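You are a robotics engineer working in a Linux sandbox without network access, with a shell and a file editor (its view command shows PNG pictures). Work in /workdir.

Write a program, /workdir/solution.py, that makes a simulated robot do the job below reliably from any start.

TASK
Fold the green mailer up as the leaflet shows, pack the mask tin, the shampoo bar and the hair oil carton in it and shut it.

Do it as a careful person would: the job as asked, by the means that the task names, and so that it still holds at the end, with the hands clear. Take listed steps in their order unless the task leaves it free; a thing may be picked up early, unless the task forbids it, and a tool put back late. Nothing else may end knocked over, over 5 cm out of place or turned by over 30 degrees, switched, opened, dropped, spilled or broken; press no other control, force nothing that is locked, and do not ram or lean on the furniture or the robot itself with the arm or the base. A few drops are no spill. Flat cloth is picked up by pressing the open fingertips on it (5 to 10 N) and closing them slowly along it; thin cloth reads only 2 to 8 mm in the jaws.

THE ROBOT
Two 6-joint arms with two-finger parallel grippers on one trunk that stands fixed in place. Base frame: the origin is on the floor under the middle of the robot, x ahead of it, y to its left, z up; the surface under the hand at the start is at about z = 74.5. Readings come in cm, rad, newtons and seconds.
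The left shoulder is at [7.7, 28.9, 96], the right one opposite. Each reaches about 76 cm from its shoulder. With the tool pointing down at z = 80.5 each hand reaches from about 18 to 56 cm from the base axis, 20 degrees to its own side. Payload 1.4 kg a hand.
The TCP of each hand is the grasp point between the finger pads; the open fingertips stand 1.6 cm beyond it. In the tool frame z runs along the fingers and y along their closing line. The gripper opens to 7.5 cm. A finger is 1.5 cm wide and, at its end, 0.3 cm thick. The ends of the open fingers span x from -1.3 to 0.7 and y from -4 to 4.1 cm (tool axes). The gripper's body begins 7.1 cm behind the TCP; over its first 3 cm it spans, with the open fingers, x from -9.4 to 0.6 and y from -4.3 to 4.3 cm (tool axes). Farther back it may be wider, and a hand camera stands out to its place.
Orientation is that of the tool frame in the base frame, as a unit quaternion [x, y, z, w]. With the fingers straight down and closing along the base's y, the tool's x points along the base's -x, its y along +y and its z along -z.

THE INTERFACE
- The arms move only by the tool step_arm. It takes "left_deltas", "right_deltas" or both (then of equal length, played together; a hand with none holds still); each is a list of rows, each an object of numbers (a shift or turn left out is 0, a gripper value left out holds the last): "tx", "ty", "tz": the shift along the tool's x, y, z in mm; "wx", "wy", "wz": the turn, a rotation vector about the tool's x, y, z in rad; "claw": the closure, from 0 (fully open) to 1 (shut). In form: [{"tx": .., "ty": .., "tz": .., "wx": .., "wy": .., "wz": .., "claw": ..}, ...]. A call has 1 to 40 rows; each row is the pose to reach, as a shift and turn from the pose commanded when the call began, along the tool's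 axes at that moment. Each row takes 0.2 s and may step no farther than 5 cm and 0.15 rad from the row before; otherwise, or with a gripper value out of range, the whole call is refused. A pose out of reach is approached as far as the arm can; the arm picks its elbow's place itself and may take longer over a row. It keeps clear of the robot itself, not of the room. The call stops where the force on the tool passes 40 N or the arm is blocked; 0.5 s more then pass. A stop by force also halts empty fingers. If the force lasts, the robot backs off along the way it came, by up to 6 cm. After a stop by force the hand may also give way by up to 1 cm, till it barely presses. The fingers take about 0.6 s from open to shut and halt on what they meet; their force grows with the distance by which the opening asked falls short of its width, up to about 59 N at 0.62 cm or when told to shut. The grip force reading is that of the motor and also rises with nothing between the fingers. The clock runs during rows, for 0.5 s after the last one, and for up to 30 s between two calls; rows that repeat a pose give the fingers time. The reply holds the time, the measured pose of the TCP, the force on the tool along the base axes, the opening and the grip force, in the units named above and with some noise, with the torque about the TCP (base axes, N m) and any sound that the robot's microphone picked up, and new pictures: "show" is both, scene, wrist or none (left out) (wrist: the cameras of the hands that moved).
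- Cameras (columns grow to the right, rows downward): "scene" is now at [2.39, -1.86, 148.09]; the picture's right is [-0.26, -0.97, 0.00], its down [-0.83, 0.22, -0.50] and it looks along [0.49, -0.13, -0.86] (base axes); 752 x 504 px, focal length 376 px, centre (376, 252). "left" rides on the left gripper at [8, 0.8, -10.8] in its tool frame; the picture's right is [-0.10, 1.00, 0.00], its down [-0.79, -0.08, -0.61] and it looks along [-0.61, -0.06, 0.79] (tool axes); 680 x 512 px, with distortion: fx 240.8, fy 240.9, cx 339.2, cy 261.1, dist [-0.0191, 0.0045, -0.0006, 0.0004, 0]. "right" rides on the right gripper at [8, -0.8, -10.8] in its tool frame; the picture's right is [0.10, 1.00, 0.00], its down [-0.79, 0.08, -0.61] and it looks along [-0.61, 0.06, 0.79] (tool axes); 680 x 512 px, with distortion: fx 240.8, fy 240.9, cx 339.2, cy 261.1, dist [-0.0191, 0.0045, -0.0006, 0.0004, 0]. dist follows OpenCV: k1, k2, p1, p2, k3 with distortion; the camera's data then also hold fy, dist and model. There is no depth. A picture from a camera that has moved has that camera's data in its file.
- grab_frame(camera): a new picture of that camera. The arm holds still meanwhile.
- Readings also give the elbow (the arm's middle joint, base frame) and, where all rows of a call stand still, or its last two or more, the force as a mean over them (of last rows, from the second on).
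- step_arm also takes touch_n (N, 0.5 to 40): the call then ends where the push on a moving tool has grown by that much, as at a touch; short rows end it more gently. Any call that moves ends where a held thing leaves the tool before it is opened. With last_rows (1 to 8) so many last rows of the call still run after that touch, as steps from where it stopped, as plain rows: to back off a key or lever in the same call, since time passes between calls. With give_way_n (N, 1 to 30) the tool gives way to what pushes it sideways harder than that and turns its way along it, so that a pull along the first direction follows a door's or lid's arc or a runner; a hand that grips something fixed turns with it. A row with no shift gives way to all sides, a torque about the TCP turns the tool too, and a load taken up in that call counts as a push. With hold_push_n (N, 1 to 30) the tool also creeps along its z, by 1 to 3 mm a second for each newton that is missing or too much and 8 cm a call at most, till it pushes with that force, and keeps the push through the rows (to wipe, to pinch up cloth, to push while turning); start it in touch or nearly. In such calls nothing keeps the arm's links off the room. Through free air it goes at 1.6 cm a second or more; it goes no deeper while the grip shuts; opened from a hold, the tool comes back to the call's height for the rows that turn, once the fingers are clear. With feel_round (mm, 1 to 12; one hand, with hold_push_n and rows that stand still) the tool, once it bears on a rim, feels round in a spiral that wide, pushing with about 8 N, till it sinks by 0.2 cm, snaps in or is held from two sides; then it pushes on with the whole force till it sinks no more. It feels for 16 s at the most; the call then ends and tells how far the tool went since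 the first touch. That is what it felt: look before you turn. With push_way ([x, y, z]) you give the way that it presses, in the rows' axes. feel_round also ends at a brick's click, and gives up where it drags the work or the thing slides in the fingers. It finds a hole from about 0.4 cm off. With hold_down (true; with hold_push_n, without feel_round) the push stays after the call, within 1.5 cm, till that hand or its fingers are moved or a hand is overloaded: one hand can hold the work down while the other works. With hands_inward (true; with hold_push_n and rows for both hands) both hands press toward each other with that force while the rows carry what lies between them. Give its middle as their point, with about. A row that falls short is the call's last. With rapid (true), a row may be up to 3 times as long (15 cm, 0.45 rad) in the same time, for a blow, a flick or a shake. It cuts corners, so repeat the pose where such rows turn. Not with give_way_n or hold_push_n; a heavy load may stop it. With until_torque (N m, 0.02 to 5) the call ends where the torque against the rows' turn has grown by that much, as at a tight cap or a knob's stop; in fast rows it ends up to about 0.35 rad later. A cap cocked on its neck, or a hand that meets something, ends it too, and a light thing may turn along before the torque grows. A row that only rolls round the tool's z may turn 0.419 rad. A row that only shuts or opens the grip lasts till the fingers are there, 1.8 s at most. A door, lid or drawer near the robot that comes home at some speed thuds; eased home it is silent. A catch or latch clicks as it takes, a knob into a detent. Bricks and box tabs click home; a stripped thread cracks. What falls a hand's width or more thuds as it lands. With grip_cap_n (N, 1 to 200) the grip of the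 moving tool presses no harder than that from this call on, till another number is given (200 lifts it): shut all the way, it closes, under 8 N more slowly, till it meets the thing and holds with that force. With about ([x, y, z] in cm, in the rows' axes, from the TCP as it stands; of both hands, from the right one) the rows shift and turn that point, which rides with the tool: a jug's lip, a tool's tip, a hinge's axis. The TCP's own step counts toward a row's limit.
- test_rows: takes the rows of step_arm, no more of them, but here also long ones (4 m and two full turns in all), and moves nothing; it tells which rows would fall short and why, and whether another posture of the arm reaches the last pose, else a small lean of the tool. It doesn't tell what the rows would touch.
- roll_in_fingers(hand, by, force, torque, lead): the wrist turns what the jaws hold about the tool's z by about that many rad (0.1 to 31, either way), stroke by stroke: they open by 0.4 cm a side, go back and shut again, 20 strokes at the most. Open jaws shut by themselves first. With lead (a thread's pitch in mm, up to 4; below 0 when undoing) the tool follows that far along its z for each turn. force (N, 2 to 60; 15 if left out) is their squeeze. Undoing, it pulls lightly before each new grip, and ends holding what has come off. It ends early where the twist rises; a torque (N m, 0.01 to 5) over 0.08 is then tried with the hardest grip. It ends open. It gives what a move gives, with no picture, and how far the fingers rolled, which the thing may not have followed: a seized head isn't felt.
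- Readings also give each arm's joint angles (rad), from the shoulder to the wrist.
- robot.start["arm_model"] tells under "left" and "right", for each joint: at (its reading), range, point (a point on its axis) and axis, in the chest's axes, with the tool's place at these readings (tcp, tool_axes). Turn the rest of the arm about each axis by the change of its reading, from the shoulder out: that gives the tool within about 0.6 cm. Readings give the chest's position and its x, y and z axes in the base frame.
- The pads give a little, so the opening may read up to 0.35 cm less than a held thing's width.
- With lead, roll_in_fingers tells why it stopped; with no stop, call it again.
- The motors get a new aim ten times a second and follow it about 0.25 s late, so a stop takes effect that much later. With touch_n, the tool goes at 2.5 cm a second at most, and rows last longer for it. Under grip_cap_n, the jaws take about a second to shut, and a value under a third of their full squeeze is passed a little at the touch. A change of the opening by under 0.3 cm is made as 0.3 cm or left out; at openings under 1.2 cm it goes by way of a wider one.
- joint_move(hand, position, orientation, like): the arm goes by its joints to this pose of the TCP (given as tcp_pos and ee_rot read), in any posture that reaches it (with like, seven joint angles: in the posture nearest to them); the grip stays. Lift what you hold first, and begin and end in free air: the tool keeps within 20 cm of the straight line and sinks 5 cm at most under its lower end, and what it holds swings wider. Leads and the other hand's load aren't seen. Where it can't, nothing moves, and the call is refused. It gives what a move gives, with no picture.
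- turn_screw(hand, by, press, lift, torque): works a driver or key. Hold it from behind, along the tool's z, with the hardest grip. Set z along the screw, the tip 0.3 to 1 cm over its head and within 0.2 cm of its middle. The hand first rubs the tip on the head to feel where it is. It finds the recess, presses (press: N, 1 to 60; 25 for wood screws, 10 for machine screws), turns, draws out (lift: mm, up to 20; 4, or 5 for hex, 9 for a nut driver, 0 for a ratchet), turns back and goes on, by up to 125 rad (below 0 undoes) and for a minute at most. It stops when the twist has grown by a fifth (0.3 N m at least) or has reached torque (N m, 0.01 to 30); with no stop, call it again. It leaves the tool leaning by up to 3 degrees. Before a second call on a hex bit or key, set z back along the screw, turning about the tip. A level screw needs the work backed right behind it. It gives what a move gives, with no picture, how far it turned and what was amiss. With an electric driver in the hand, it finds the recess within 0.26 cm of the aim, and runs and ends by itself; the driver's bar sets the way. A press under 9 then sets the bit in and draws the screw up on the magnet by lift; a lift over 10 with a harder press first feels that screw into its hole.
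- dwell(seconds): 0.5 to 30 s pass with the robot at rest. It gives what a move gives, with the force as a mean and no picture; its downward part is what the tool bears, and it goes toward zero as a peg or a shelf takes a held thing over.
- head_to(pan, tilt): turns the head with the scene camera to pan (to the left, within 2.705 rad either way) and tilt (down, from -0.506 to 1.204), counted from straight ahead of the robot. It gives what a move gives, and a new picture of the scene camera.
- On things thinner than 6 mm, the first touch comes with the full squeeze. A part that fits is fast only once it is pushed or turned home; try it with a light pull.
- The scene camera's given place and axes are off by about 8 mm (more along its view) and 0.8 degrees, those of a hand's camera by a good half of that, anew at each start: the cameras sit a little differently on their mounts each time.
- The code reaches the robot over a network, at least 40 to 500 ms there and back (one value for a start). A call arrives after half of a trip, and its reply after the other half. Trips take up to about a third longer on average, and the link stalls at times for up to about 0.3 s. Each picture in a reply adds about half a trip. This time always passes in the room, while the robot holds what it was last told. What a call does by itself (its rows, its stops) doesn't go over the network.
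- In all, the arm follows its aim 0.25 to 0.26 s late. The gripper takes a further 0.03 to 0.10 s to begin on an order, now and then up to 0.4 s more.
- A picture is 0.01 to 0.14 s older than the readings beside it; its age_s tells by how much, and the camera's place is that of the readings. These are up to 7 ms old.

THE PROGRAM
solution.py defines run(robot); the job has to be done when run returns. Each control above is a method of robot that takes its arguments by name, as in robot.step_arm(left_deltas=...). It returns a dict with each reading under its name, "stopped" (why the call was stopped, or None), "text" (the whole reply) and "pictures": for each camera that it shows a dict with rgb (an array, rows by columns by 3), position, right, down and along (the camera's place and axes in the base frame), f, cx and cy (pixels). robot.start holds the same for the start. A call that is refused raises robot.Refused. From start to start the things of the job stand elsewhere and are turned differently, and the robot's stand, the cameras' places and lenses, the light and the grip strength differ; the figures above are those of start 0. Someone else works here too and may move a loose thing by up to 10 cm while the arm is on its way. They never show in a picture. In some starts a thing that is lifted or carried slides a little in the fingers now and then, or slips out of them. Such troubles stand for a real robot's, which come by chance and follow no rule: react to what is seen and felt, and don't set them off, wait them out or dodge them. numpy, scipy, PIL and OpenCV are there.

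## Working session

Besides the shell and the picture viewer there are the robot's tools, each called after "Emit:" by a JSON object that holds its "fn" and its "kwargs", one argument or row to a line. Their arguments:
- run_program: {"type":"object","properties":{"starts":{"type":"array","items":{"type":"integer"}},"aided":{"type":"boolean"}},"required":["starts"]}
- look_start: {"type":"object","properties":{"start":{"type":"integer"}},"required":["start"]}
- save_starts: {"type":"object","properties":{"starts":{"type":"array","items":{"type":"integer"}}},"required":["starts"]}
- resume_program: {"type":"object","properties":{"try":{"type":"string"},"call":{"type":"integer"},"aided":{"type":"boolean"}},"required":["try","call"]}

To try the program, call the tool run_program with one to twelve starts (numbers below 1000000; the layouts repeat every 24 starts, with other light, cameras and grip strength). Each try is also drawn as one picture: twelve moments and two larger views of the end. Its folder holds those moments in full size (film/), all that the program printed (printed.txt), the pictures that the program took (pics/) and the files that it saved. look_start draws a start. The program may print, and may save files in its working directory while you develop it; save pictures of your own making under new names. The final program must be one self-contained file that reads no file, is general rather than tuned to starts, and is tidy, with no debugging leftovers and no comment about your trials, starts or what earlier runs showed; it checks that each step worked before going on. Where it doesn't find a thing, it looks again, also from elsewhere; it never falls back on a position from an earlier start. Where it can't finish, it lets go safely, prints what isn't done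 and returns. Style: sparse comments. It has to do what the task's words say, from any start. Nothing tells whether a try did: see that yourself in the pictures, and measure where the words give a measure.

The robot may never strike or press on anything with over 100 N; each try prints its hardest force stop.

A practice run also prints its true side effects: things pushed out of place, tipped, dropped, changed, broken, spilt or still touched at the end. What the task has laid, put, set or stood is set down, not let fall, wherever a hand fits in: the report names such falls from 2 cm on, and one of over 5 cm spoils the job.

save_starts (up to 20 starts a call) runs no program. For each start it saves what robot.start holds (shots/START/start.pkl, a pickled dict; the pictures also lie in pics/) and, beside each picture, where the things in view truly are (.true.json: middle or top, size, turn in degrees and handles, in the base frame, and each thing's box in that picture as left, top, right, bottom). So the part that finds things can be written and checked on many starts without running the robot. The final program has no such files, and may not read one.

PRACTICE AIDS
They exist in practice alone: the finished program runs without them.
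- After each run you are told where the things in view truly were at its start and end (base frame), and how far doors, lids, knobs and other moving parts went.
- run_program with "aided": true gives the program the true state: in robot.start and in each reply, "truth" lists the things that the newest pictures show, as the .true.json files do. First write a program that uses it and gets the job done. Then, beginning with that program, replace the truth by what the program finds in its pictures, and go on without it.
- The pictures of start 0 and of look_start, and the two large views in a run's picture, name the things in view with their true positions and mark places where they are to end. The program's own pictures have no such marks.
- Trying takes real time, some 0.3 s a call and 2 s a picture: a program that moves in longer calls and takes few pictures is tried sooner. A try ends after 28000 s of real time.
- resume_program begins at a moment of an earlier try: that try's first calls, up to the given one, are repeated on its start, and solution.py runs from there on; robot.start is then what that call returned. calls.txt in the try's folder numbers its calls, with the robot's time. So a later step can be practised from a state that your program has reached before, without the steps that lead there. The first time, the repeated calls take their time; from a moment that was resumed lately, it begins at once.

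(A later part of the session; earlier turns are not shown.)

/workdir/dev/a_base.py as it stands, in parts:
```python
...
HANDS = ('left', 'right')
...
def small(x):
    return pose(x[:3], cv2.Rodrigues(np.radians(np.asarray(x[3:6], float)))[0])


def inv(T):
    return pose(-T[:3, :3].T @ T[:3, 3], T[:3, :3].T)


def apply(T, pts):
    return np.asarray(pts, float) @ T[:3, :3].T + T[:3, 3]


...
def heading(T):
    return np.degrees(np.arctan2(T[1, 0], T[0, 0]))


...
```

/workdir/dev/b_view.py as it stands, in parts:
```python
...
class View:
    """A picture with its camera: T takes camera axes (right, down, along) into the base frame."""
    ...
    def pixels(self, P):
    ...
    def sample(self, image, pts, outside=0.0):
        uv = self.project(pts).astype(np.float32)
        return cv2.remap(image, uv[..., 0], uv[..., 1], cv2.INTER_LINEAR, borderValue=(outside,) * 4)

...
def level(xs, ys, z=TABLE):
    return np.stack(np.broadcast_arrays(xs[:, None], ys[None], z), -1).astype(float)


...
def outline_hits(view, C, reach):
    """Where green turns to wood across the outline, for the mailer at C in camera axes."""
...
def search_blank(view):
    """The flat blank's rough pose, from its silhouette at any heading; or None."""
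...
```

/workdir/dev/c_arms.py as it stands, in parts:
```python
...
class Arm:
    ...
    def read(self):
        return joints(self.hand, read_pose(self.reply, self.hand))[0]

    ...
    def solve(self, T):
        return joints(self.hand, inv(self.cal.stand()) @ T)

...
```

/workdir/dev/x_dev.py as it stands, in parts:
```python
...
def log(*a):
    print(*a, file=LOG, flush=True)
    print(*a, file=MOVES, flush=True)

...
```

```bash
cd /workdir && cat dev/d_calib.py; ls runs/074_start48 runs/074_start48/pics; cat runs/074_start48/log.txt
```

```text
# ---------------------------------------------------------------- calibration on the flat blank

def solve_calibration(cals, sightings, fingers, M):
    """Fits both arms and the blank's place to the hand cameras' sightings of the blank and of their own fingers."""
    data = {}
    for hand in HANDS:
        rows = []
        for view, C, H in sightings[hand]:
            q = joints(hand, view.read)[0]
            spread = np.linalg.inv(H) * 0.4 ** 2 + np.diag([0.05] * 3 + [0.09] * 3) ** 2
            rows.append((q, weight_torques(hand, q), view.slack, inv(view.read) @ view.given, C, np.linalg.inv(np.linalg.cholesky(spread))))
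        data[hand] = [np.array(column) for column in zip(*rows)]

    def misses(x):
        cals['left'].x, cals['right'].x = x[:24], x[24:48]
        out = [(x[:48] - np.tile(Calibration.PRIOR, 2)) / np.tile(Calibration.SPREAD, 2)]
        for hand, cal in cals.items():
            q, torques, slack, mount, C, weigh = data[hand]
            tips, pixels = fingers[hand]
            E = C @ inv(lying(*x[48:])) @ cal.stand() @ chain(hand, q + cal.slip(torques, slack))[0] @ mount @ cal.seat()
            out.append((weigh @ np.c_[E[:, :3, 3], np.degrees(rotvec(E[:, :3, :3]))][..., None]).ravel())
            out.append((sightings[hand][0][0].pixels(apply(inv(mount[0] @ cal.seat()), tips)) - pixels).ravel() / 0.5)
        return np.concatenate(out)

    x = np.r_[cals['left'].x, cals['right'].x, M[:2, 3], heading(M)]
    for k in range(12):
        r = misses(x)
        J = np.array([(misses(x + 1e-5 * e) - r) / 1e-5 for e in np.eye(len(x))]).T
        w = (1 + (r / (30 if k < 3 else 2.5)) ** 2) ** -0.5
        x = x - np.linalg.lstsq(J * w[:, None], r * w, rcond=None)[0]
    misses(x)
    return lying(*x[48:])


def finger_ends(width):
    return np.array([[0.58, -width / 2 - 0.18, 1.58], [0.58, width / 2 + 0.18, 1.58]])


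def fingertip_pixels(light, guess):
    """The end of each dark finger near its guessed pixel, in a picture of brightness."""
    found = []
    for u, v in np.round(guess).astype(int):
        patch = cv2.resize(light[v - 30:v + 40, u - 35:u + 35].astype(np.float32), None, fx=6, fy=6, interpolation=cv2.INTER_CUBIC)
        dark, bright = np.percentile(patch, 5), np.median(patch[:120])
        for _ in range(2):
            _, labels = cv2.connectedComponents((patch < (dark + bright) / 2).astype(np.uint8))
            rows, cols = np.nonzero(labels == np.bincount(labels[-1], labels[-1] > 0).argmax())
            top, col = rows.min(), cols[rows < rows.min() + 9].mean()
            bright = np.median(patch[max(0, top - 30):max(1, top - 10), max(0, int(col) - 20):int(col) + 20])
        found.append([u - 35 + (col + 0.5) / 6 - 0.5, v - 30 + top / 6 - 0.5])
    return np.array(found)


def viewpoints(rig, hand, M):
    """Varied poses above the blank from which the hand's camera sees much of it."""
    s, arm, rng = SIDE[hand], rig.arm[hand], np.random.default_rng(0)
    view = rig.look(hand)
    mount, outline = inv(arm.at()) @ view.T, apply(M, blank_outline()[0])
    for k in range(3000):
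        if k % 3:
            R = rot(EZ, -s * rng.uniform(-40, 120)) @ rot(EY, rng.uniform(-45, 25)) @ rot(EX, rng.uniform(-40, 40)) @ DOWN
        else:
            R = rot(EX, -s * rng.uniform(30, 55)) @ rot(EZ, -s * rng.uniform(-90, 110)) @ DOWN
        T = pose([rng.uniform(32, 52), s * rng.uniform(-12, 24), rng.uniform(82, 90)], R)
        P = apply(inv(T @ mount), outline)
        uv = view.pixels(P)
        seen = (P[:, 2] > 4) & (np.linalg.norm(P, axis=1) < 38) & (uv > 15).all(1) & (uv < [665, 330]).all(1)
        if seen.mean() > 0.4 and arm.room(Aim(T)) > 0.1 and gap(T, arm.aim.T)[1] > 25 and rig.clear(hand, [Aim(T)], floor=TABLE + 4.5):
            yield T


def find_blank(view):
    """The flat blank's pose in camera axes, or None."""
    M = search_blank(view)
    fit = None if M is None else fit_blank(view, M, (8, 5, 3, 3))
    return fit[0] if fit else None


def calibrate(rig, count=14):
    """Calibrates both arms and all cameras on the flat blank. Returns its pose, or None if it was moved meanwhile."""
    scene = rig.look('scene')
    seen, sightings, fingers = find_blank(scene), {h: [] for h in HANDS}, {}
    if seen is None:
        return None
    M = lying(*(scene.T @ seen)[:2, 3], heading(scene.T @ seen))
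    for hand in HANDS:
        for _, T in zip(range(2 * count), viewpoints(rig, hand, M)):
            rig.go(hand, Aim(T, 7.5), step=4)
            view = rig.look(hand)
            fit = fit_blank(view, M)
            sightings[hand] += [(view, *fit)] if fit else []
            if len(sightings[hand]) == count:
                break
        rig.go(hand, aside(hand), step=4)
        if len(sightings[hand]) < count // 2:
            return None
        view, tips = sightings[hand][0][0], finger_ends(rig.arm[hand].width())
        light = np.percentile([sighting[0].rgb.max(2) for sighting in sightings[hand]], 75, axis=0)
        fingers[hand] = tips, fingertip_pixels(light, view.pixels(apply(inv(view.given) @ view.read, tips)))
    again = find_blank(rig.look('scene'))
    if again is None or gap(seen, again)[0] > 0.4:
        return None
    fitted = solve_calibration({h: rig.arm[h].cal for h in HANDS}, sightings, fingers, M)
    rig.scene_seat = inv(scene.given) @ M @ inv(again)
    for arm in rig.arm.values():
        arm.cal.frame = M @ inv(fitted)
        arm.aim = Aim(arm.at(), arm.aim.width)
    return M
runs/074_start48:
calls.txt
film
film.png
log.txt
moves.txt
pics
printed.txt
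solution.py

runs/074_start48/pics:
000_left.json
000_left.png
000_right.json
000_right.png
000_scene.json
000_scene.png
002_scene.json
002_scene.png
003_scene.json
003_scene.png
004_scene.json
004_scene.png
005_scene.json
005_scene.png
006_scene.json
006_scene.png
007_scene.json
007_scene.png
008_scene.json
008_scene.png
009_scene.json
009_scene.png
010_scene.json
010_scene.png
011_scene.json
011_scene.png
FAILED 10.3 ['guarded:2192', 'get_ready:1899'] Trouble('the flat mailer is not to be seen')
```

View /workdir/runs/074_start48/pics/003_scene.png

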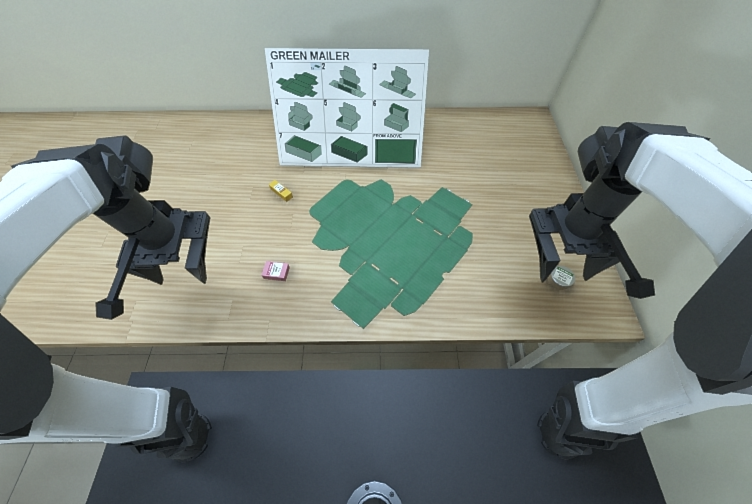

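```bash
cd /workdir && cat dev/b_view.py; cat dev/off.py
```

```text
# ---------------------------------------------------------------- pictures

class View:
    """A picture with its camera: T takes camera axes (right, down, along) into the base frame."""

    def __init__(self, pic):
        self.rgb = np.asarray(pic['rgb'])
        U, _, V = np.linalg.svd(np.column_stack([pic['right'], pic['down'], pic['along']]))
        self.T = self.given = pose(pic['position'], U @ V)
        self.f = np.array([pic['f'], pic.get('fy', pic['f'])])
        self.c = np.array([pic['cx'], pic['cy']])
        self.dist = np.array(pic.get('dist', np.zeros(5)), float)
        im = self.rgb.astype(np.float32)
        self.green = im[..., 1] - im[..., 0]
        self.tint = self.green / (im.sum(2) + 30)

    def pixels(self, P):
        z = np.maximum(P[..., 2], 1e-3)
        x, y = np.clip(P[..., 0] / z, -2.2, 2.2), np.clip(P[..., 1] / z, -2.2, 2.2)
        k1, k2, p1, p2, k3 = self.dist
        r2 = x * x + y * y
        g = 1 + r2 * (k1 + r2 * (k2 + r2 * k3))
        return np.stack([x * g + 2 * p1 * x * y + p2 * (r2 + 2 * x * x),
                         y * g + p1 * (r2 + 2 * y * y) + 2 * p2 * x * y], -1) * self.f + self.c

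    def project(self, pts):
        return self.pixels(apply(inv(self.T), pts))

    def rays(self, uv):
        K = np.array([[self.f[0], 0, self.c[0]], [0, self.f[1], self.c[1]], [0, 0, 1]])
        xy = cv2.undistortPoints(np.asarray(uv, float).reshape(-1, 1, 2), K, self.dist).reshape(-1, 2)
        return np.c_[xy, np.ones(len(xy))] @ self.T[:3, :3].T

    def on_level(self, uv, z):
        d = self.rays(uv)
        return self.T[:3, 3] + d * ((z - self.T[2, 3]) / d[:, 2:])

    def sample(self, image, pts, outside=0.0):
        uv = self.project(pts).astype(np.float32)
        return cv2.remap(image, uv[..., 0], uv[..., 1], cv2.INTER_LINEAR, borderValue=(outside,) * 4)

    @cached_property
    def features(self):
        return cv2.GaussianBlur(np.dstack([self.tint, self.green, np.log(self.rgb[..., :2].astype(np.float32) + 10)]), (0, 0), 0.6)

    @cached_property
    def tones(self):
        """Log red over green, green over blue and brightness, each less that of the table's wood."""
        L = np.log(cv2.GaussianBlur(self.rgb.astype(np.float32), (0, 0), 0.6) + 6)
        tones = np.dstack([L[..., 0] - L[..., 1], L[..., 1] - L[..., 2], L[..., 1]])
        seen = self.sample(tones, level(np.arange(28, 70), np.arange(-45, 45))).reshape(-1, 3)
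        wood = seen[(seen[:, 0] > 0.05) & (seen[:, 2] > 4.2)]
        return tones - (np.median(wood, axis=0) if len(wood) > 20 else np.float32([0.17, 0.26, 5.1]))


def level(xs, ys, z=TABLE):
    return np.stack(np.broadcast_arrays(xs[:, None], ys[None], z), -1).astype(float)


# ---------------------------------------------------------------- the flat blank

RIGHT_HALF = [
    [(1.2, -11.95), (9.3, -11.95)], [(9.8, -11.68), (12.14, -11.68), (14.77, -10.2), (14.77, -6.5)],
    [(14.9, -5.82), (16.0, -5.82)], [(16.9, -5.39), (23, -5.1), (23, -4.2)], [(23, -1.8), (23, 1.8)],
    [(23, 4.2), (23, 5.1), (16.9, 5.39)], [(16, 5.82), (14.9, 5.82)],
    [(14.77, 6.5), (14.77, 10.2), (12.14, 11.68), (10.3, 11.68)],
    [(10, 12.55), (11, 13.11), (12, 13.99), (13, 15.18), (14.14, 16.91), (14.14, 20.46), (9, 22.28)],
    [(8.28, 23.3), (8.28, 26.47), (8.11, 27.33), (7.62, 28.06), (6.89, 28.55), (6.03, 28.72), (0, 28.72)]]
SILHOUETTE = np.array([(x, y, 0) for x, y in both_halves(sum(RIGHT_HALF, []))])


def blank_outline():
    pts, ways = [], []
    for run in RIGHT_HALF:
        for a, b in zip(np.array(run), np.array(run[1:])):
            n = int(np.ceil(np.linalg.norm(b - a) / 0.3))
            pts += list(a + (np.arange(n)[:, None] + 0.5) / n * (b - a))
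            ways += [unit([(b - a)[1], (a - b)[0]])] * n
    pts, ways = np.c_[pts, np.full(len(pts), HALF_BOARD)], np.c_[ways, np.zeros(len(ways))]
    return np.r_[pts, pts * [-1, 1, 1]], np.r_[ways, ways * [-1, 1, 1]]


def outline_hits(view, C, reach):
    """Where green turns to wood across the outline, for the mailer at C in camera axes."""
    P, N = blank_outline()
    uv = view.pixels(apply(C, P))
    t = view.pixels(apply(C, P + 0.05 * np.cross(EZ, N))) - uv
    n = t[:, ::-1] * [1, -1] / (np.linalg.norm(t, axis=1, keepdims=True) + 1e-9)
    n *= np.sign(((view.pixels(apply(C, P + 0.05 * N)) - uv) * n).sum(1, keepdims=True))
    s = np.arange(-reach - 4, reach + 4.01, 0.5)
    Q = (uv[:, None] + s[None, :, None] * n[:, None]).T[::-1]
    green, tint = (map_coordinates(im, Q, order=1, cval=np.nan).T for im in (view.green, view.tint))
    drop = -gaussian_filter1d(np.nan_to_num(green), 1.5, axis=1, order=1)
    score = np.zeros_like(drop)
    score[:, 8:-8] = (tint[:, :-16] > 0.06) & (tint[:, 16:] < -0.025)
    score *= drop * (1 - 0.5 * np.abs(s) / (reach + 4))
    i, k = np.arange(len(P)), np.clip(score.argmax(1), 1, len(s) - 2)
    a, b, c = drop[i, k - 1], drop[i, k], drop[i, k + 1]
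    off = s[k] + 0.5 * np.clip(0.5 * (a - c) / (a - 2 * b + c - 1e-9), -1, 1)
    good = (score[i, k] > 1.2) & (apply(C, P)[:, 2] > 2)
    return P[good], (uv + off[:, None] * n)[good], n[good]


def fit_blank(view, M, reaches=(40, 25, 15, 8, 5, 3, 3)):
    """The flat blank's pose in camera axes, refined from M, and that fit's information matrix; or None."""
    C = inv(view.T) @ M
    for reach in reaches:
        P, hits, n = outline_hits(view, C, reach)
        if len(P) < 80:
            return None
        for _ in range(3):
            def misses(x):
                return ((view.pixels(apply(small(x) @ C, P)) - hits) * n).sum(1)
            r = misses(np.zeros(6))
            J = np.array([(misses(1e-4 * e) - r) / 1e-4 for e in np.eye(6)]).T
            w = 1 / (1 + (r / max(0.6, reach / 4)) ** 2)
            H = J.T @ (J * w[:, None])
            C = small(-np.linalg.solve(H + np.diag([1, 1, 1, 0.12, 0.12, 0.12]) * (reach / 3) ** 2, J.T @ (w * r))) @ C
    return (C, H) if np.mean(np.abs(r) < 0.7) > 0.8 else None


def search_blank(view):
    """The flat blank's rough pose, from its silhouette at any heading; or None."""
    cell = 0.5
    grid = level(np.arange(-15, 110, cell), np.arange(-75, 75, cell))
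    tint = view.sample(view.tint, grid)
    votes = (tint > 0.06).astype(np.float32) - (tint < -0.04)
    half, best = 62, (0, None)
    for yaw in range(0, 360, 3):
        shape = np.zeros((2 * half + 1, 2 * half + 1), np.uint8)
        corners = (SILHOUETTE @ rot(EZ, yaw).T)[:, :2] / cell + half
        cv2.fillPoly(shape, [np.round(corners[:, ::-1] * 16).astype(np.int32)], 1, shift=4)
        _, score, _, (j, i) = cv2.minMaxLoc(cv2.matchTemplate(votes, shape.astype(np.float32), cv2.TM_CCORR))
        if score / shape.sum() > best[0]:
            best = score / shape.sum(), lying(*grid[i + half, j + half, :2], yaw)
    return best[1] if best[0] > 0.6 else None


# ---------------------------------------------------------------- the table

def first_step(tones, places):
    """The first place at which the wood suddenly gives way to something paler or darker, else the last one."""
    rows = np.ma.median(np.ma.masked_invalid(tones), axis=1).filled(np.nan)
    wood = np.c_[rows[:, 0] + rows[:, 1], rows[:, 2]] / [0.11, 0.3]
    drop = np.nan_to_num(np.minimum(wood[:-5], wood[1:-4]) - np.maximum(wood[4:-1], wood[5:])).max(1)
    return places[np.argmax(drop > 1) + 3] if drop.max() > 1 else places[-1]


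class Table:
    """The table's free part: its front edge, its ends, and points on the leaflet that stands at the back."""

    def __init__(self, view, M):
        def wood(xs, ys, least=-np.inf):
            grid = level(xs, ys)
            tones = view.sample(view.tones, grid, np.nan)
            blank = np.zeros(grid.shape[:2], np.uint8)
            corners = (apply(M, SILHOUETTE)[:, :2] - grid[0, 0, :2]) / (grid[1, 1] - grid[0, 0])[:2]
            cv2.fillPoly(blank, [np.int32(corners[:, ::-1])], 1)
            return np.where(((cv2.dilate(blank, np.ones((5, 5))) > 0) | (tones[..., 2] < least))[..., None], np.nan, tones)
        xs, ys = np.arange(45, 14, -0.5), np.arange(-40, 40, 0.5)
        self.front = first_step(wood(xs, ys), xs)
        xs, ys = np.arange(self.front + 2, self.front + 60, 0.5), np.arange(36, 70, 0.5)
        self.left, self.right = (first_step(wood(xs, s * ys, -0.7).swapaxes(0, 1), s * ys) for s in (1, -1))
        xs, ys = np.arange(55, 105, 0.5), np.arange(max(self.right, -55) + 2, 55, 0.5)
        pale = cv2.morphologyEx((wood(xs, ys)[..., :2].sum(-1) < -0.24).astype(np.uint8), cv2.MORPH_CLOSE, np.ones((3, 3)))
        pale = cv2.morphologyEx(pale, cv2.MORPH_OPEN, np.ones((21, 21)), borderValue=0)
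        foot = np.c_[xs[pale.argmax(0)], ys][pale.any(0)][::3] if pale.any() else np.c_[np.full(len(ys), self.front + 48), ys][::3]
        self.back = foot[:, 0].min()
        self.leaflet = np.array([(*p, TABLE + z) for p in foot for z in np.arange(0, 30, 2.5)])

    def room(self, points, radius=0.0):
        """How far points keep from the walls that may stand at the table's ends."""
        return np.min(np.minimum(self.left - points[..., 1], points[..., 1] - self.right) - radius)
# offline stand-in: a rig with nominal arms, no robot
import os, time
exec(open('/workdir/dev/lib.py').read())
os.chdir('/workdir/tmp'); exec(open('/workdir/dev/x_dev.py').read()); log = print
class Fake:
    start = pickle.load(open('/workdir/shots/6/start.pkl', 'rb'))
A = Rig(Fake)
def put(hand, aim): A.arm[hand].aim = aim
for h in HANDS: put(h, Aim(pose([30, 34 * SIDE[h], 95], DOWN), 7.5))
```

```bash
cd /workdir && cat > tmp/t48.py <<'E'
exec(open('/workdir/dev/off.py').read())
import json
from PIL import Image
def load(p):
    d = json.load(open(p+'.json')); d['rgb'] = np.array(Image.open(p+'.png').convert('RGB')); return View(d)
for n in (3,5,7,9,11):
    v = load(f'/workdir/runs/074_start48/pics/{n:03d}_scene')
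    M = search_blank(v)
    print(n, None if M is None else (M[:2,3], heading(M)))
    if M is not None:
        for reaches in (8,5,3,3),(15,8,5,3,3),(8,8,5,5,3,3,3):
            C = inv(v.T) @ M
            for reach in reaches:
                P, hits, nn = outline_hits(v, C, reach)
                for _ in range(3):
                    def misses(x):
                        return ((v.pixels(apply(small(x) @ C, P)) - hits) * nn).sum(1)
                    r = misses(np.zeros(6))
                    J = np.array([(misses(1e-4 * e) - r) / 1e-4 for e in np.eye(6)]).T
                    w = 1 / (1 + (r / max(0.6, reach / 4)) ** 2)
                    H = J.T @ (J * w[:, None])
                    C = small(-np.linalg.solve(H + np.diag([1, 1, 1, 0.12, 0.12, 0.12]) * (reach / 3) ** 2, J.T @ (w * r))) @ C
                print('   ', reach, len(P), np.mean(abs(r)<0.7).round(2), end='')
            print()
    im = v.rgb
    print('tint blank', v.tint[250,400], 'wood', v.tint[300,250], v.tint[200,500], im[250,400], im[300,250], im[200,500])
E
python tmp/t48.py
```

```text
3 (array([46., -8.]), np.float64(-39.00000000000003))
    8 0 nan    5 0 nan    3 0 nan    3 0 nan
    15 0 nan    8 0 nan    5 0 nan    3 0 nan    3 0 nan
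    8 0 nan    8 0 nan    5 0 nan    5 0 nan    3 0 nan    3 0 nan    3 0 nan
tint blank 0.16753927 wood -0.0075046904 -0.01532567 [ 82 146 124] [178 174 151] [178 170 144]
5 (array([46., -8.]), np.float64(-39.00000000000003))
    8 0 nan    5 0 nan    3 0 nan    3 0 nan
    15 0 nan    8 0 nan    5 0 nan    3 0 nan    3 0 nan
    8 0 nan    8 0 nan    5 0 nan    5 0 nan    3 0 nan    3 0 nan    3 0 nan
tint blank 0.16753927 wood -0.009310987 -0.013409962 [ 82 146 124] [180 175 152] [177 170 145]
7 (array([45.5, -8. ]), np.float64(-39.00000000000003))
    8 0 nan    5 0 nan    3 0 nan    3 0 nan
    15 0 nan    8 0 nan    5 0 nan    3 0 nan    3 0 nan
    8 0 nan    8 0 nan    5 0 nan    5 0 nan    3 0 nan    3 0 nan    3 0 nan
tint blank 0.16893733 wood -0.00309119 -0.014553014 [ 78 140 119] [215 213 189] [164 157 130]
9 (array([46. , -8.5]), np.float64(-39.00000000000003))
    8 0 nan    5 0 nan    3 0 nan    3 0 nan
    15 0 nan    8 0 nan    5 0 nan    3 0 nan    3 0 nan
    8 0 nan    8 0 nan    5 0 nan    5 0 nan    3 0 nan    3 0 nan    3 0 nan
tint blank 0.1631579 wood -0.0056818184 -0.013888889 [ 82 144 124] [175 172 151] [171 164 139]
11 (array([45.5, -7.5]), np.float64(-39.00000000000003))
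    8 0 nan    5 0 nan    3 0 nan    3 0 nan
    15 0 nan    8 0 nan    5 0 nan    3 0 nan    3 0 nan
    8 0 nan    8 0 nan    5 0 nan    5 0 nan    3 0 nan    3 0 nan    3 0 nan
tint blank 0.16272189 wood -0.0064 0.029940119 [ 72 127 109] [209 205 181] [42 47 48]
numpy/_core/fromnumeric.py:3860: RuntimeWarning: Mean of empty slice.
  return _methods._mean(a, axis=axis, dtype=dtype,
numpy/_core/_methods.py:144: RuntimeWarning: invalid value encountered in scalar divide
  ret = ret.dtype.type(ret / rcount)
```

```bash
cd /workdir && grep -n "tint\|\.green\|\.tones\|\.features\|\.rgb" dev/[a-w]_*.py | grep -v "^dev/b_view" | cut -c1-230; cat dev/b_watch.py; grep -n "def look" -A22 dev/c_arms.py; ls shots | wc -l
```

```text
dev/b_watch.py:56:                & (uv > 8).all(1) & (uv < np.array(view.rgb.shape[1::-1]) - 8).all(1))
dev/b_watch.py:65:            strips += cv2.remap(view.features, spots + np.float32(k * along[:, None]), None, cv2.INTER_LINEAR) / 3
dev/b_watch.py:83:    mask = np.zeros(view.rgb.shape[:2], np.uint8)
dev/b_watch.py:101:            votes = np.interp(view.features[..., 0], [-0.04, -0.02, 0.03, 0.06], [-1, -0.4, -0.4, 1]) * ~view.blocked
dev/d_calib.py:100:        light = np.percentile([sighting[0].rgb.max(2) for sighting in sightings[hand]], 75, axis=0)
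dev/g_items.py:49:    red, blue, light = np.moveaxis(view.tones, -1, 0)


# ---------------------------------------------------------------- seeing the mailer at any stage

def flat_labels():
    labels = np.full((480, 430), 255, np.uint8)
    for k, panel in enumerate(PANELS.values()):
        cv2.fillPoly(labels, [np.int32((panel[3][:, 1::-1] + (13, 24)) * 160)], k, shift=4)
    return labels


def turns_with(name, crease):
    return name is not None and (name == crease or turns_with(PANELS[name][0], crease))


LABELS = flat_labels()
CARRIED = np.array([[turns_with(name, crease) for crease in PANELS] for name in PANELS])
RIMS = [along_outline(panel[3], 0.7) for panel in PANELS.values()]
RIM, RIM_WAY = (np.vstack(part) for part in zip(*RIMS))
RIM_PANEL = np.repeat(np.arange(len(PANELS)), [len(points) for points, _ in RIMS])


def placed_rims(box):
    """Each panel's frame in the base frame, and the points along all the outlines with the ways that they run."""
    frames = box.frames()
    F = box.M @ np.array([frames[name] for name in PANELS])
    R = F[RIM_PANEL, :3, :3]
    return F, (R @ RIM[..., None])[..., 0] + F[RIM_PANEL, :3, 3], (R @ RIM_WAY[..., None])[..., 0]


def first_panels(F, eye, targets):
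    """The panel that each line of sight meets first (-1 for none), and at what share of the way to its target."""
    origin, d = (eye - F[:, None, :3, 3]) @ F[:, :3, :3], (targets - eye) @ F[:, :3, :3]
    t = -origin[..., 2] / (d[..., 2] + 1e-12)
    i, j = (np.clip((origin[..., k] + t * d[..., k] + low) * 10 + 0.5, 0, LABELS.shape[k] - 1).astype(int) for k, low in enumerate((24, 13)))
    t[(LABELS[i, j] != np.arange(len(F))[:, None]) | (t < 0)] = np.inf
    return np.where(np.isinf(t.min(0)), -1, t.argmin(0)), t.min(0)


class Edges:
    """The mailer's edges that a view should show, and the evidence for each at offsets across it."""

    def __init__(self, view, rims, reach):
        (F, P, way), eye = rims, view.T[:3, 3]
        distance, normal = np.linalg.norm(P - eye, axis=1, keepdims=True), F[RIM_PANEL, :3, 2]
        facing = np.sign(((eye - P) * normal).sum(1, keepdims=True))
        out = facing * np.cross(way, eye - P)
        out *= np.maximum(0.3, 2 * distance / view.f[0]) / np.linalg.norm(out, axis=1, keepdims=True)
        (own, _), (beyond, share) = first_panels(F, eye, P - out), first_panels(F, eye, P + out)
        behind, alike = (share - 1) * distance[:, 0], np.abs((F[beyond, :3, 2] * normal).sum(1)) > 0.9
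        P = P + HALF_BOARD * facing * normal
        uv = view.project(P)
        along = view.project(P + 0.05 * way) - uv
        scale = np.linalg.norm(along, axis=1) / 0.05
        keep = ((own == RIM_PANEL) & (behind > np.where(alike, 1.5, -0.8)) & (scale > 1.5) & ((P - eye) @ view.T[:3, 2] > 4)
                & (uv > 8).all(1) & (uv < np.array(view.rgb.shape[1::-1]) - 8).all(1))
        keep[keep] = ~view.blocked[tuple(np.int32(uv[keep]).T[::-1])]
        self.P, self.uv, self.panel, self.outline = P[keep], uv[keep], RIM_PANEL[keep], beyond[keep] < 0
        self.length, along = np.minimum(scale[keep] / 6, 1.5), along[keep] / (0.05 * scale[keep, None])
        self.across = along[:, ::-1] * [-1, 1] * facing[keep]
        self.offsets = np.arange(-reach, reach + 1.0)
        spots = np.float32(self.uv[:, None] + np.arange(-reach - 4, reach + 5)[:, None] * self.across[:, None])
        strips = np.zeros(spots.shape[:2] + (4,), np.float32)
        for k in (-2, 0, 2) if keep.any() else ():
            strips += cv2.remap(view.features, spots + np.float32(k * along[:, None]), None, cv2.INTER_LINEAR) / 3
        inner, outer, step = strips[:, :-8], strips[:, 8:], strips[:, 3:-5] - strips[:, 5:-3]
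        green = inner[..., 0] > 0.05
        rim = step[..., 1] / (inner[..., 1].clip(0) / 6 + 4) * (outer[..., 0] < 0.04)
        fold = np.linalg.norm(step[..., 2:], axis=-1) / 0.16 * ((outer[..., 0] > 0.02) | (outer[..., 0] < -0.03))
        self.evidence = green * np.where(self.outline[:, None], rim.clip(0), fold)

    def hits(self):
        """The likeliest offset of each edge, and how far it is to be trusted."""
        e, i = self.evidence, np.arange(len(self.P))
        peaks = np.minimum(e[:, 1:-1], 2) * ((e[:, 1:-1] >= e[:, :-2]) & (e[:, 1:-1] >= e[:, 2:]))
        k = (peaks * (1 - 0.6 * np.abs(self.offsets[1:-1]) / self.offsets[-1])).argmax(1) + 1
        a, b, c = e[i, k - 1], e[i, k], e[i, k + 1]
        return self.offsets[k] + np.clip(0.5 * (a - c) / (a - 2 * b + c - 1e-9), -0.5, 0.5), np.clip(2 * peaks[i, k - 1] - 1, 0, 1)


def arm_shadow(view, arms):
    """The pixels that the arms may cover."""
    mask = np.zeros(view.rgb.shape[:2], np.uint8)
    for hand, (T, width) in arms.items():
        a, b, radius = capsules(hand, T, width)
        P = apply(inv(view.T), np.linspace(a, b, 16))
        size = (radius + 0.3) * view.f[0] / np.maximum(P[..., 2], 1)
        seen = P[..., 2] > radius + 2
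        for spot, r in zip(np.int32(view.pixels(P)[seen]).tolist(), np.int32(size[seen]).tolist()):
            cv2.circle(mask, spot, r, 1, -1)
    return mask > 0


class Sighting:
    """Pictures of one moment, to which the mailer's pose and angles are fitted."""

    def __init__(self, views, arms):
        self.views, self.votes = views, []
        for view in views:
            view.blocked = arm_shadow(view, arms)
            votes = np.interp(view.features[..., 0], [-0.04, -0.02, 0.03, 0.06], [-1, -0.4, -0.4, 1]) * ~view.blocked
            self.votes.append(cv2.resize(np.float32(votes), None, fx=0.5, fy=0.5, interpolation=cv2.INTER_AREA))

    def overlap(self, points):
        """How much more green than anything else lies within the silhouettes of the outlines."""
        total, ends = 0, np.flatnonzero(np.diff(RIM_PANEL)) + 1
        for view, votes in zip(self.views, self.votes):
            mask = np.zeros(votes.shape, np.uint8)
            for outline in np.split(np.int32(view.project(points) * 2 - 1), ends):
                cv2.fillPoly(mask, [outline], 1, shift=2)
            total += cv2.mean(votes, mask)[0] * cv2.countNonZero(mask)
        return total / 40

    def support(self, box):
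        """For each panel, the length of the edges that should show and of those that do."""
        rims, out = placed_rims(box), np.zeros((2, len(PANELS)))
        for view in self.views:
            edges = Edges(view, rims, 2)
            shown = np.clip(2 * edges.evidence.max(1, initial=0) - 1, 0, 1)
            out += [np.bincount(edges.panel, edges.length * w, len(PANELS)) for w in (1, shown)]
        return out

    def score(self, box):
        due, shown = self.support(box).sum(1)
        return shown - 0.6 * due + self.overlap(placed_rims(box)[1])

    def refine(self, box, reaches=(9, 6, 4, 3)):
        """The nearby state that brings the mailer's edges onto those in the pictures."""
        start, n = box, len(PANELS)
        spread = np.r_[1, 1, 4, [box.play(name) for name in PANELS], [0.8] * (2 * len(self.views))]
        x = np.zeros(len(spread))
        for reach in reaches:
            rims, rows = placed_rims(box), []
            F = rims[0]
            hinges = np.array([apply(T, PANELS[name][1]) for T, name in zip(F, PANELS)])
            axes = np.array([T[:3, :3] @ np.cross(PANELS[name][2], EZ) for T, name in zip(F, PANELS)])
            for k, view in enumerate(self.views):
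                edges = Edges(view, rims, reach)
                P, (offset, trust) = edges.P, edges.hits()
                slope = np.stack([((view.project(P + 0.01 * e) - edges.uv) * edges.across).sum(1) / 0.01 for e in np.eye(3)], 1)
                J = np.zeros((len(P), len(x)))
                J[:, :2], J[:, 2] = slope[:, :2], np.radians(np.cross(P - box.M[:3, 3], slope)[:, 2])
                J[:, 3:3 + n] = np.radians((np.cross(P[:, None] - hinges, slope[:, None]) * axes).sum(-1)) * CARRIED[edges.panel]
                J[:, 3 + n + 2 * k:5 + n + 2 * k] = edges.across
                rows.append((J, offset + J[:, :3 + n] @ x[:3 + n], trust * edges.length * np.where(edges.outline, 1, 0.5)))
            J, wanted, trust = (np.concatenate(part) for part in zip(*rows))
            for _ in range(4):
                w = 0.3 * trust / (1 + ((J @ x - wanted) / (reach / 3)) ** 2)
                x = np.linalg.solve(J.T @ (J * w[:, None]) + np.diag(spread ** -2), J.T @ (w * wanted))
            box = Mailer(lying(*(start.M[:2, 3] + x[:2]), heading(start.M) + x[2]), {name: start.angle[name] + d for name, d in zip(PANELS, x[3:])})
        return box

    def search_place(self, box, turns):
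        """The place within some 14 cm, and so many steps of turn, at which the mailer's silhouettes hold the most green."""
        points, best = apply(inv(box.M), placed_rims(box)[1]), np.r_[box.M[:2, 3], heading(box.M)]
        for step, counts in (3.5, (4, 4, turns)), (1.4, (2, 2, 3)), (0.6, (2, 2, 2)):
            grid = best + np.array(list(product(*(range(-c, c + 1) for c in counts)))) * step * [1, 1, 4]
            best = max(grid, key=lambda place: self.overlap(apply(lying(*place), points)))
        return Mailer(lying(*best), box.angle)

    def search_angle(self, box, name, doubtful):
        """The best of all angles at one crease, unless nothing speaks against the present one."""
        options = [box.folded({name: a}) for a in np.arange(0, 112, 3 if name in ('back', 'lid') else 5)]
        if doubtful or max(self.overlap(placed_rims(option)[1]) for option in options) > self.overlap(placed_rims(box)[1]) + 4:
            return max(options, key=self.score)

    def share(self, box):
        """The share of the mailer's edges that the pictures bear out."""
        due, shown = self.support(box).sum(1)
        return shown / max(due, 30)

    def fit(self, expected):
        box = max(map(self.refine, expected.restings()), key=self.score)
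        if self.share(box) < 0.45:
            box = max([box] + [self.refine(self.search_place(expected, turns)) for turns in (1, 13)], key=self.score)
        for _ in range(6):
            due, shown = self.support(box)
            options = [self.search_angle(box, name, shown[k] < 0.65 * due[k] - 2) for k, name in enumerate(PANELS) if k and box.play(name) > 0.5]
            options += [self.search_place(box, 1)] if shown.sum() < 0.75 * due.sum() else []
            best = max(map(self.refine, filter(None, options)), key=self.score, default=box)
            if self.score(best) < self.score(box) + 5:
                break
            box = self.refine(best)
        return box
41:def lookout(hand):
42-    """A place out of the head camera's way from which the hand's camera sees the mailer past its fingers."""
43-    s = SIDE[hand]
44-    way = np.array([cosd(62), -s * sind(62), 0])
45-    return Aim(tool(np.array([33, 24 * s, 100]), way * sind(40) - EZ * cosd(40), -way))
46-
47-
48-class Arm:
49-    """One arm: what was asked of it, and the soft joints between an order and the true pose."""
50-
51-    def __init__(self, hand, reply):
52-        self.hand, self.cal, self.reply = hand, Calibration(hand), reply
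53-        self.sent = read_pose(reply, hand)
54-        self.slack, self.trim = np.zeros(6), np.zeros(6)
55-        self.aim = Aim(self.at(), 7.5)
56-
57-    def read(self):
58-        return joints(self.hand, read_pose(self.reply, self.hand))[0]
59-
60-    def strain(self):
61-        return STIFFNESS * (self.read() - joints(self.hand, self.sent)[0] + self.slack + self.trim)
62-
63-    def true_joints(self):
--
148:    def look(self, camera):
149-        view = View(self.robot.grab_frame(camera=camera)['pictures'][camera])
150-        if camera == 'scene':
151-            view.T = view.given @ self.scene_seat
152-        else:
153-            arm = self.arm[camera]
154-            view.read, view.slack = read_pose(self.reply, camera), arm.slack
155-            view.T = arm.at() @ inv(view.read) @ view.given @ arm.cal.seat()
156-        return view
157-
158-    def clear(self, hand, aims, floor=-np.inf):
159-        """Whether a way is within reach and keeps off the other arm, the robot's top plate and a floor level."""
160-        arm, rest = self.arm[hand], self.arm[OTHER[hand]].parts()
161-        for row in arm.way(aims, 4):
162-            parts = capsules(hand, row.T, row.width)
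163-            if arm.room(row) < 0.02 or arm_gap(parts, rest) < 1.5 or slab_gap(parts) < 2 or lowest(parts) < floor:
164-                return False
165-        return True
166-
167-    def wall_gap(self, parts):
168-        return min(slab_gap(parts) - 0.5, self.table.room(np.array(parts[:2]), parts[2]) - 1 if self.table else np.inf)
169-
170-    def obstacles(self, box, but=None):
24
```

Emit:
{"fn": "save_starts", "kwargs": {
  "starts": [1000,1001,1002,1003,1004,1005,1006,1007,1008,1009,1010,1011,1012,1013,1014,1015,1016,1017,1018,1019]
}}

```text
shots/1000: start.pkl, pics/000_scene.true.json, pics/000_right.true.json, pics/000_left.true.json
shots/1001: start.pkl, pics/000_scene.true.json, pics/000_right.true.json, pics/000_left.true.json
shots/1002: start.pkl, pics/000_scene.true.json, pics/000_right.true.json, pics/000_left.true.json
shots/1003: start.pkl, pics/000_scene.true.json, pics/000_right.true.json, pics/000_left.true.json
shots/1004: start.pkl, pics/000_scene.true.json, pics/000_right.true.json, pics/000_left.true.json
shots/1005: start.pkl, pics/000_scene.true.json, pics/000_right.true.json, pics/000_left.true.json
shots/1006: start.pkl, pics/000_scene.true.json, pics/000_right.true.json, pics/000_left.true.json
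shots/1007: start.pkl, pics/000_scene.true.json, pics/000_right.true.json, pics/000_left.true.json
shots/1008: start.pkl, pics/000_scene.true.json, pics/000_right.true.json, pics/000_left.true.json
shots/1009: start.pkl, pics/000_scene.true.json, pics/000_right.true.json, pics/000_left.true.json
shots/1010: start.pkl, pics/000_scene.true.json, pics/000_right.true.json, pics/000_left.true.json
shots/1011: start.pkl, pics/000_scene.true.json, pics/000_right.true.json, pics/000_left.true.json
shots/1012: start.pkl, pics/000_scene.true.json, pics/000_right.true.json, pics/000_left.true.json
shots/1013: start.pkl, pics/000_scene.true.json, pics/000_right.true.json, pics/000_left.true.json
shots/1014: start.pkl, pics/000_scene.true.json, pics/000_right.true.json, pics/000_left.true.json
shots/1015: start.pkl, pics/000_scene.true.json, pics/000_right.true.json, pics/000_left.true.json
shots/1016: start.pkl, pics/000_scene.true.json, pics/000_right.true.json, pics/000_left.true.json
shots/1017: start.pkl, pics/000_scene.true.json, pics/000_right.true.json, pics/000_left.true.json
shots/1018: start.pkl, pics/000_scene.true.json, pics/000_right.true.json, pics/000_left.true.json
shots/1019: start.pkl, pics/000_scene.true.json, pics/000_right.true.json, pics/000_left.true.json
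```

Emit:
{"fn": "save_starts", "kwargs": {
  "starts": [1020,1021,1022,1023,1024,1025,1026,1027,1028,1029,1030,1031,1032,1033,1034,1035,1036,1037,1038,1039]
}}

```text
shots/1020: start.pkl, pics/000_scene.true.json, pics/000_right.true.json, pics/000_left.true.json
shots/1021: start.pkl, pics/000_scene.true.json, pics/000_right.true.json, pics/000_left.true.json
shots/1022: start.pkl, pics/000_scene.true.json, pics/000_right.true.json, pics/000_left.true.json
shots/1023: start.pkl, pics/000_scene.true.json, pics/000_right.true.json, pics/000_left.true.json
shots/1024: start.pkl, pics/000_scene.true.json, pics/000_right.true.json, pics/000_left.true.json
shots/1025: start.pkl, pics/000_scene.true.json, pics/000_right.true.json, pics/000_left.true.json
shots/1026: start.pkl, pics/000_scene.true.json, pics/000_right.true.json, pics/000_left.true.json
shots/1027: start.pkl, pics/000_scene.true.json, pics/000_right.true.json, pics/000_left.true.json
shots/1028: start.pkl, pics/000_scene.true.json, pics/000_right.true.json, pics/000_left.true.json
shots/1029: start.pkl, pics/000_scene.true.json, pics/000_right.true.json, pics/000_left.true.json
shots/1030: start.pkl, pics/000_scene.true.json, pics/000_right.true.json, pics/000_left.true.json
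shots/1031: start.pkl, pics/000_scene.true.json, pics/000_right.true.json, pics/000_left.true.json
shots/1032: start.pkl, pics/000_scene.true.json, pics/000_right.true.json, pics/000_left.true.json
shots/1033: start.pkl, pics/000_scene.true.json, pics/000_right.true.json, pics/000_left.true.json
shots/1034: start.pkl, pics/000_scene.true.json, pics/000_right.true.json, pics/000_left.true.json
shots/1035: start.pkl, pics/000_scene.true.json, pics/000_right.true.json, pics/000_left.true.json
shots/1036: start.pkl, pics/000_scene.true.json, pics/000_right.true.json, pics/000_left.true.json
shots/1037: start.pkl, pics/000_scene.true.json, pics/000_right.true.json, pics/000_left.true.json
shots/1038: start.pkl, pics/000_scene.true.json, pics/000_right.true.json, pics/000_left.true.json
shots/1039: start.pkl, pics/000_scene.true.json, pics/000_right.true.json, pics/000_left.true.json
```

Emit:
{"fn": "save_starts", "kwargs": {
  "starts": [1040,1041,1042,1043,1044,1045,1046,1047,1048,1049,1050,1051,1052,1053,1054,1055,1056,1057,1058,48]
}}

```text
shots/1040: start.pkl, pics/000_scene.true.json, pics/000_right.true.json, pics/000_left.true.json
shots/1041: start.pkl, pics/000_scene.true.json, pics/000_right.true.json, pics/000_left.true.json
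shots/1042: start.pkl, pics/000_scene.true.json, pics/000_right.true.json, pics/000_left.true.json
shots/1043: start.pkl, pics/000_scene.true.json, pics/000_right.true.json, pics/000_left.true.json
shots/1044: start.pkl, pics/000_scene.true.json, pics/000_right.true.json, pics/000_left.true.json
shots/1045: start.pkl, pics/000_scene.true.json, pics/000_right.true.json, pics/000_left.true.json
shots/1046: start.pkl, pics/000_scene.true.json, pics/000_right.true.json, pics/000_left.true.json
shots/1047: start.pkl, pics/000_scene.true.json, pics/000_right.true.json, pics/000_left.true.json
shots/1048: start.pkl, pics/000_scene.true.json, pics/000_right.true.json, pics/000_left.true.json
shots/1049: start.pkl, pics/000_scene.true.json, pics/000_right.true.json, pics/000_left.true.json
shots/1050: start.pkl, pics/000_scene.true.json, pics/000_right.true.json, pics/000_left.true.json
shots/1051: start.pkl, pics/000_scene.true.json, pics/000_right.true.json, pics/000_left.true.json
shots/1052: start.pkl, pics/000_scene.true.json, pics/000_right.true.json, pics/000_left.true.json
shots/1053: start.pkl, pics/000_scene.true.json, pics/000_right.true.json, pics/000_left.true.json
shots/1054: start.pkl, pics/000_scene.true.json, pics/000_right.true.json, pics/000_left.true.json
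shots/1055: start.pkl, pics/000_scene.true.json, pics/000_right.true.json, pics/000_left.true.json
shots/1056: start.pkl, pics/000_scene.true.json, pics/000_right.true.json, pics/000_left.true.json
shots/1057: start.pkl, pics/000_scene.true.json, pics/000_right.true.json, pics/000_left.true.json
shots/1058: start.pkl, pics/000_scene.true.json, pics/000_right.true.json, pics/000_left.true.json
shots/48: start.pkl, pics/000_scene.true.json, pics/000_right.true.json, pics/000_left.true.json
```

```bash
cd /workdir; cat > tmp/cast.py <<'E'
exec(open('/workdir/dev/off.py').read())
import glob
rows = {}
for d in sorted(glob.glob('/workdir/shots/*'), key=lambda p: int(p.split('/')[-1])):
    s = pickle.load(open(d + '/start.pkl', 'rb')); n = int(d.split('/')[-1])
    for c in ('scene',) + HANDS:
        v = View(s['pictures'][c])
        L = np.log(cv2.GaussianBlur(v.rgb.astype(np.float32), (0, 0), 0.6) + 6)
        t = np.dstack([L[..., 0] - L[..., 1], L[..., 1] - L[..., 2], L[..., 1], v.tint])
        seen = v.sample(t, level(np.arange(28, 70), np.arange(-45, 45))).reshape(-1, 4)
        wood = seen[(seen[:, 0] > -0.08) & (seen[:, 2] > 4.4) & (seen[:,0] + seen[:,1] > 0.1)]
        green = seen[(seen[:, 0] < -0.25) & (seen[:, 2] > 4)]
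        rows.setdefault(c, []).append([n, len(wood), *np.median(wood, 0), len(green), *np.median(green, 0)])
for c, r in rows.items():
    r = np.array(r); print(c); print(np.nanpercentile(r, [0, 5, 25, 50, 75, 95, 100], axis=0).round(3))
    print(r[np.argsort(r[:, 2])[:4]].round(3))
E
python tmp/cast.py 2>&1 | grep -v Warn
```

```text
scene
[[   0.   1300.      0.03    0.14    4.87   -0.09  570.     -0.54    0.15    4.65    0.1 ]
 [   4.15 1564.75    0.11    0.18    4.98   -0.09  649.5    -0.45    0.19    4.7     0.11]
 [  20.75 1784.75    0.14    0.23    5.07   -0.07  844.75   -0.41    0.24    4.81    0.12]
 [1016.5  1897.      0.16    0.24    5.12   -0.06  919.     -0.39    0.27    4.87    0.13]
 [1037.25 2033.75    0.19    0.27    5.2    -0.05 1020.     -0.36    0.29    4.95    0.13]
 [1053.85 2300.7     0.23    0.32    5.28   -0.04 1108.85   -0.32    0.34    5.01    0.14]
 [1058.   2538.      0.25    0.34    5.43   -0.01 1166.     -0.29    0.36    5.27    0.17]]
[[  48.   2240.      0.03    0.14    5.23   -0.01 1058.     -0.54    0.15    4.97    0.17]
 [1008.   1959.      0.08    0.23    5.43   -0.03  890.     -0.38    0.26    5.27    0.12]
 [1052.   1561.      0.09    0.17    5.11   -0.03  949.     -0.47    0.19    4.72    0.15]
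 [1014.   1917.      0.1     0.18    5.25   -0.04  964.     -0.46    0.2     4.97    0.14]]
left
[[   0.    697.      0.07    0.19    4.83   -0.09  714.     -0.47    0.19    4.54    0.1 ]
 [   4.15 1405.6     0.11    0.2     4.94   -0.08  826.     -0.45    0.21    4.64    0.11]
 [  20.75 1804.75    0.14    0.23    5.04   -0.07  902.     -0.42    0.24    4.74    0.12]
 [1016.5  1985.      0.17    0.25    5.14   -0.06  944.     -0.39    0.26    4.86    0.13]
 [1037.25 2062.75    0.19    0.28    5.2    -0.05  990.25   -0.36    0.29    4.95    0.14]
 [1053.85 2180.45    0.21    0.32    5.31   -0.04 1088.1    -0.34    0.34    5.07    0.14]
 [1058.   2293.      0.24    0.35    5.47   -0.03 1162.     -0.3     0.35    5.19    0.15]]
[[1036.   1405.      0.07    0.34    5.47   -0.03  823.     -0.34    0.34    5.19    0.12]
 [  17.   1877.      0.09    0.2     5.3    -0.03  890.     -0.47    0.21    5.03    0.15]
 [1014.   1937.      0.1     0.2     5.11   -0.03 1120.     -0.47    0.21    4.84    0.15]
 [1008.   2293.      0.1     0.22    5.31   -0.04  826.     -0.46    0.22    5.16    0.15]]
right
[[   0.   1538.      0.09    0.17    4.88   -0.1   747.     -0.47    0.18    4.62    0.1 ]
 [   4.15 1724.95    0.12    0.19    5.     -0.08  808.9    -0.45    0.21    4.75    0.11]
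 [  20.75 1899.75    0.14    0.22    5.1    -0.07  881.75   -0.42    0.24    4.82    0.12]
 [1016.5  1995.5     0.16    0.24    5.17   -0.06  937.     -0.39    0.26    4.91    0.13]
 [1037.25 2072.5     0.18    0.28    5.23   -0.05 1020.75   -0.36    0.3     4.99    0.14]
 [1053.85 2179.5     0.22    0.32    5.34   -0.04 1104.7    -0.33    0.34    5.11    0.14]
 [1058.   2321.      0.26    0.34    5.42   -0.03 1161.     -0.29    0.36    5.23    0.15]]
[[1050.   1835.      0.09    0.21    5.23   -0.03 1020.     -0.47    0.23    5.      0.15]
 [  48.   2081.      0.1     0.17    5.23   -0.04  962.     -0.46    0.18    4.96    0.14]
 [1051.   2063.      0.11    0.21    5.42   -0.04  939.     -0.42    0.23    5.23    0.14]
 [1006.   1844.      0.11    0.2     5.12   -0.04  979.     -0.45    0.22    4.86    0.14]]
```

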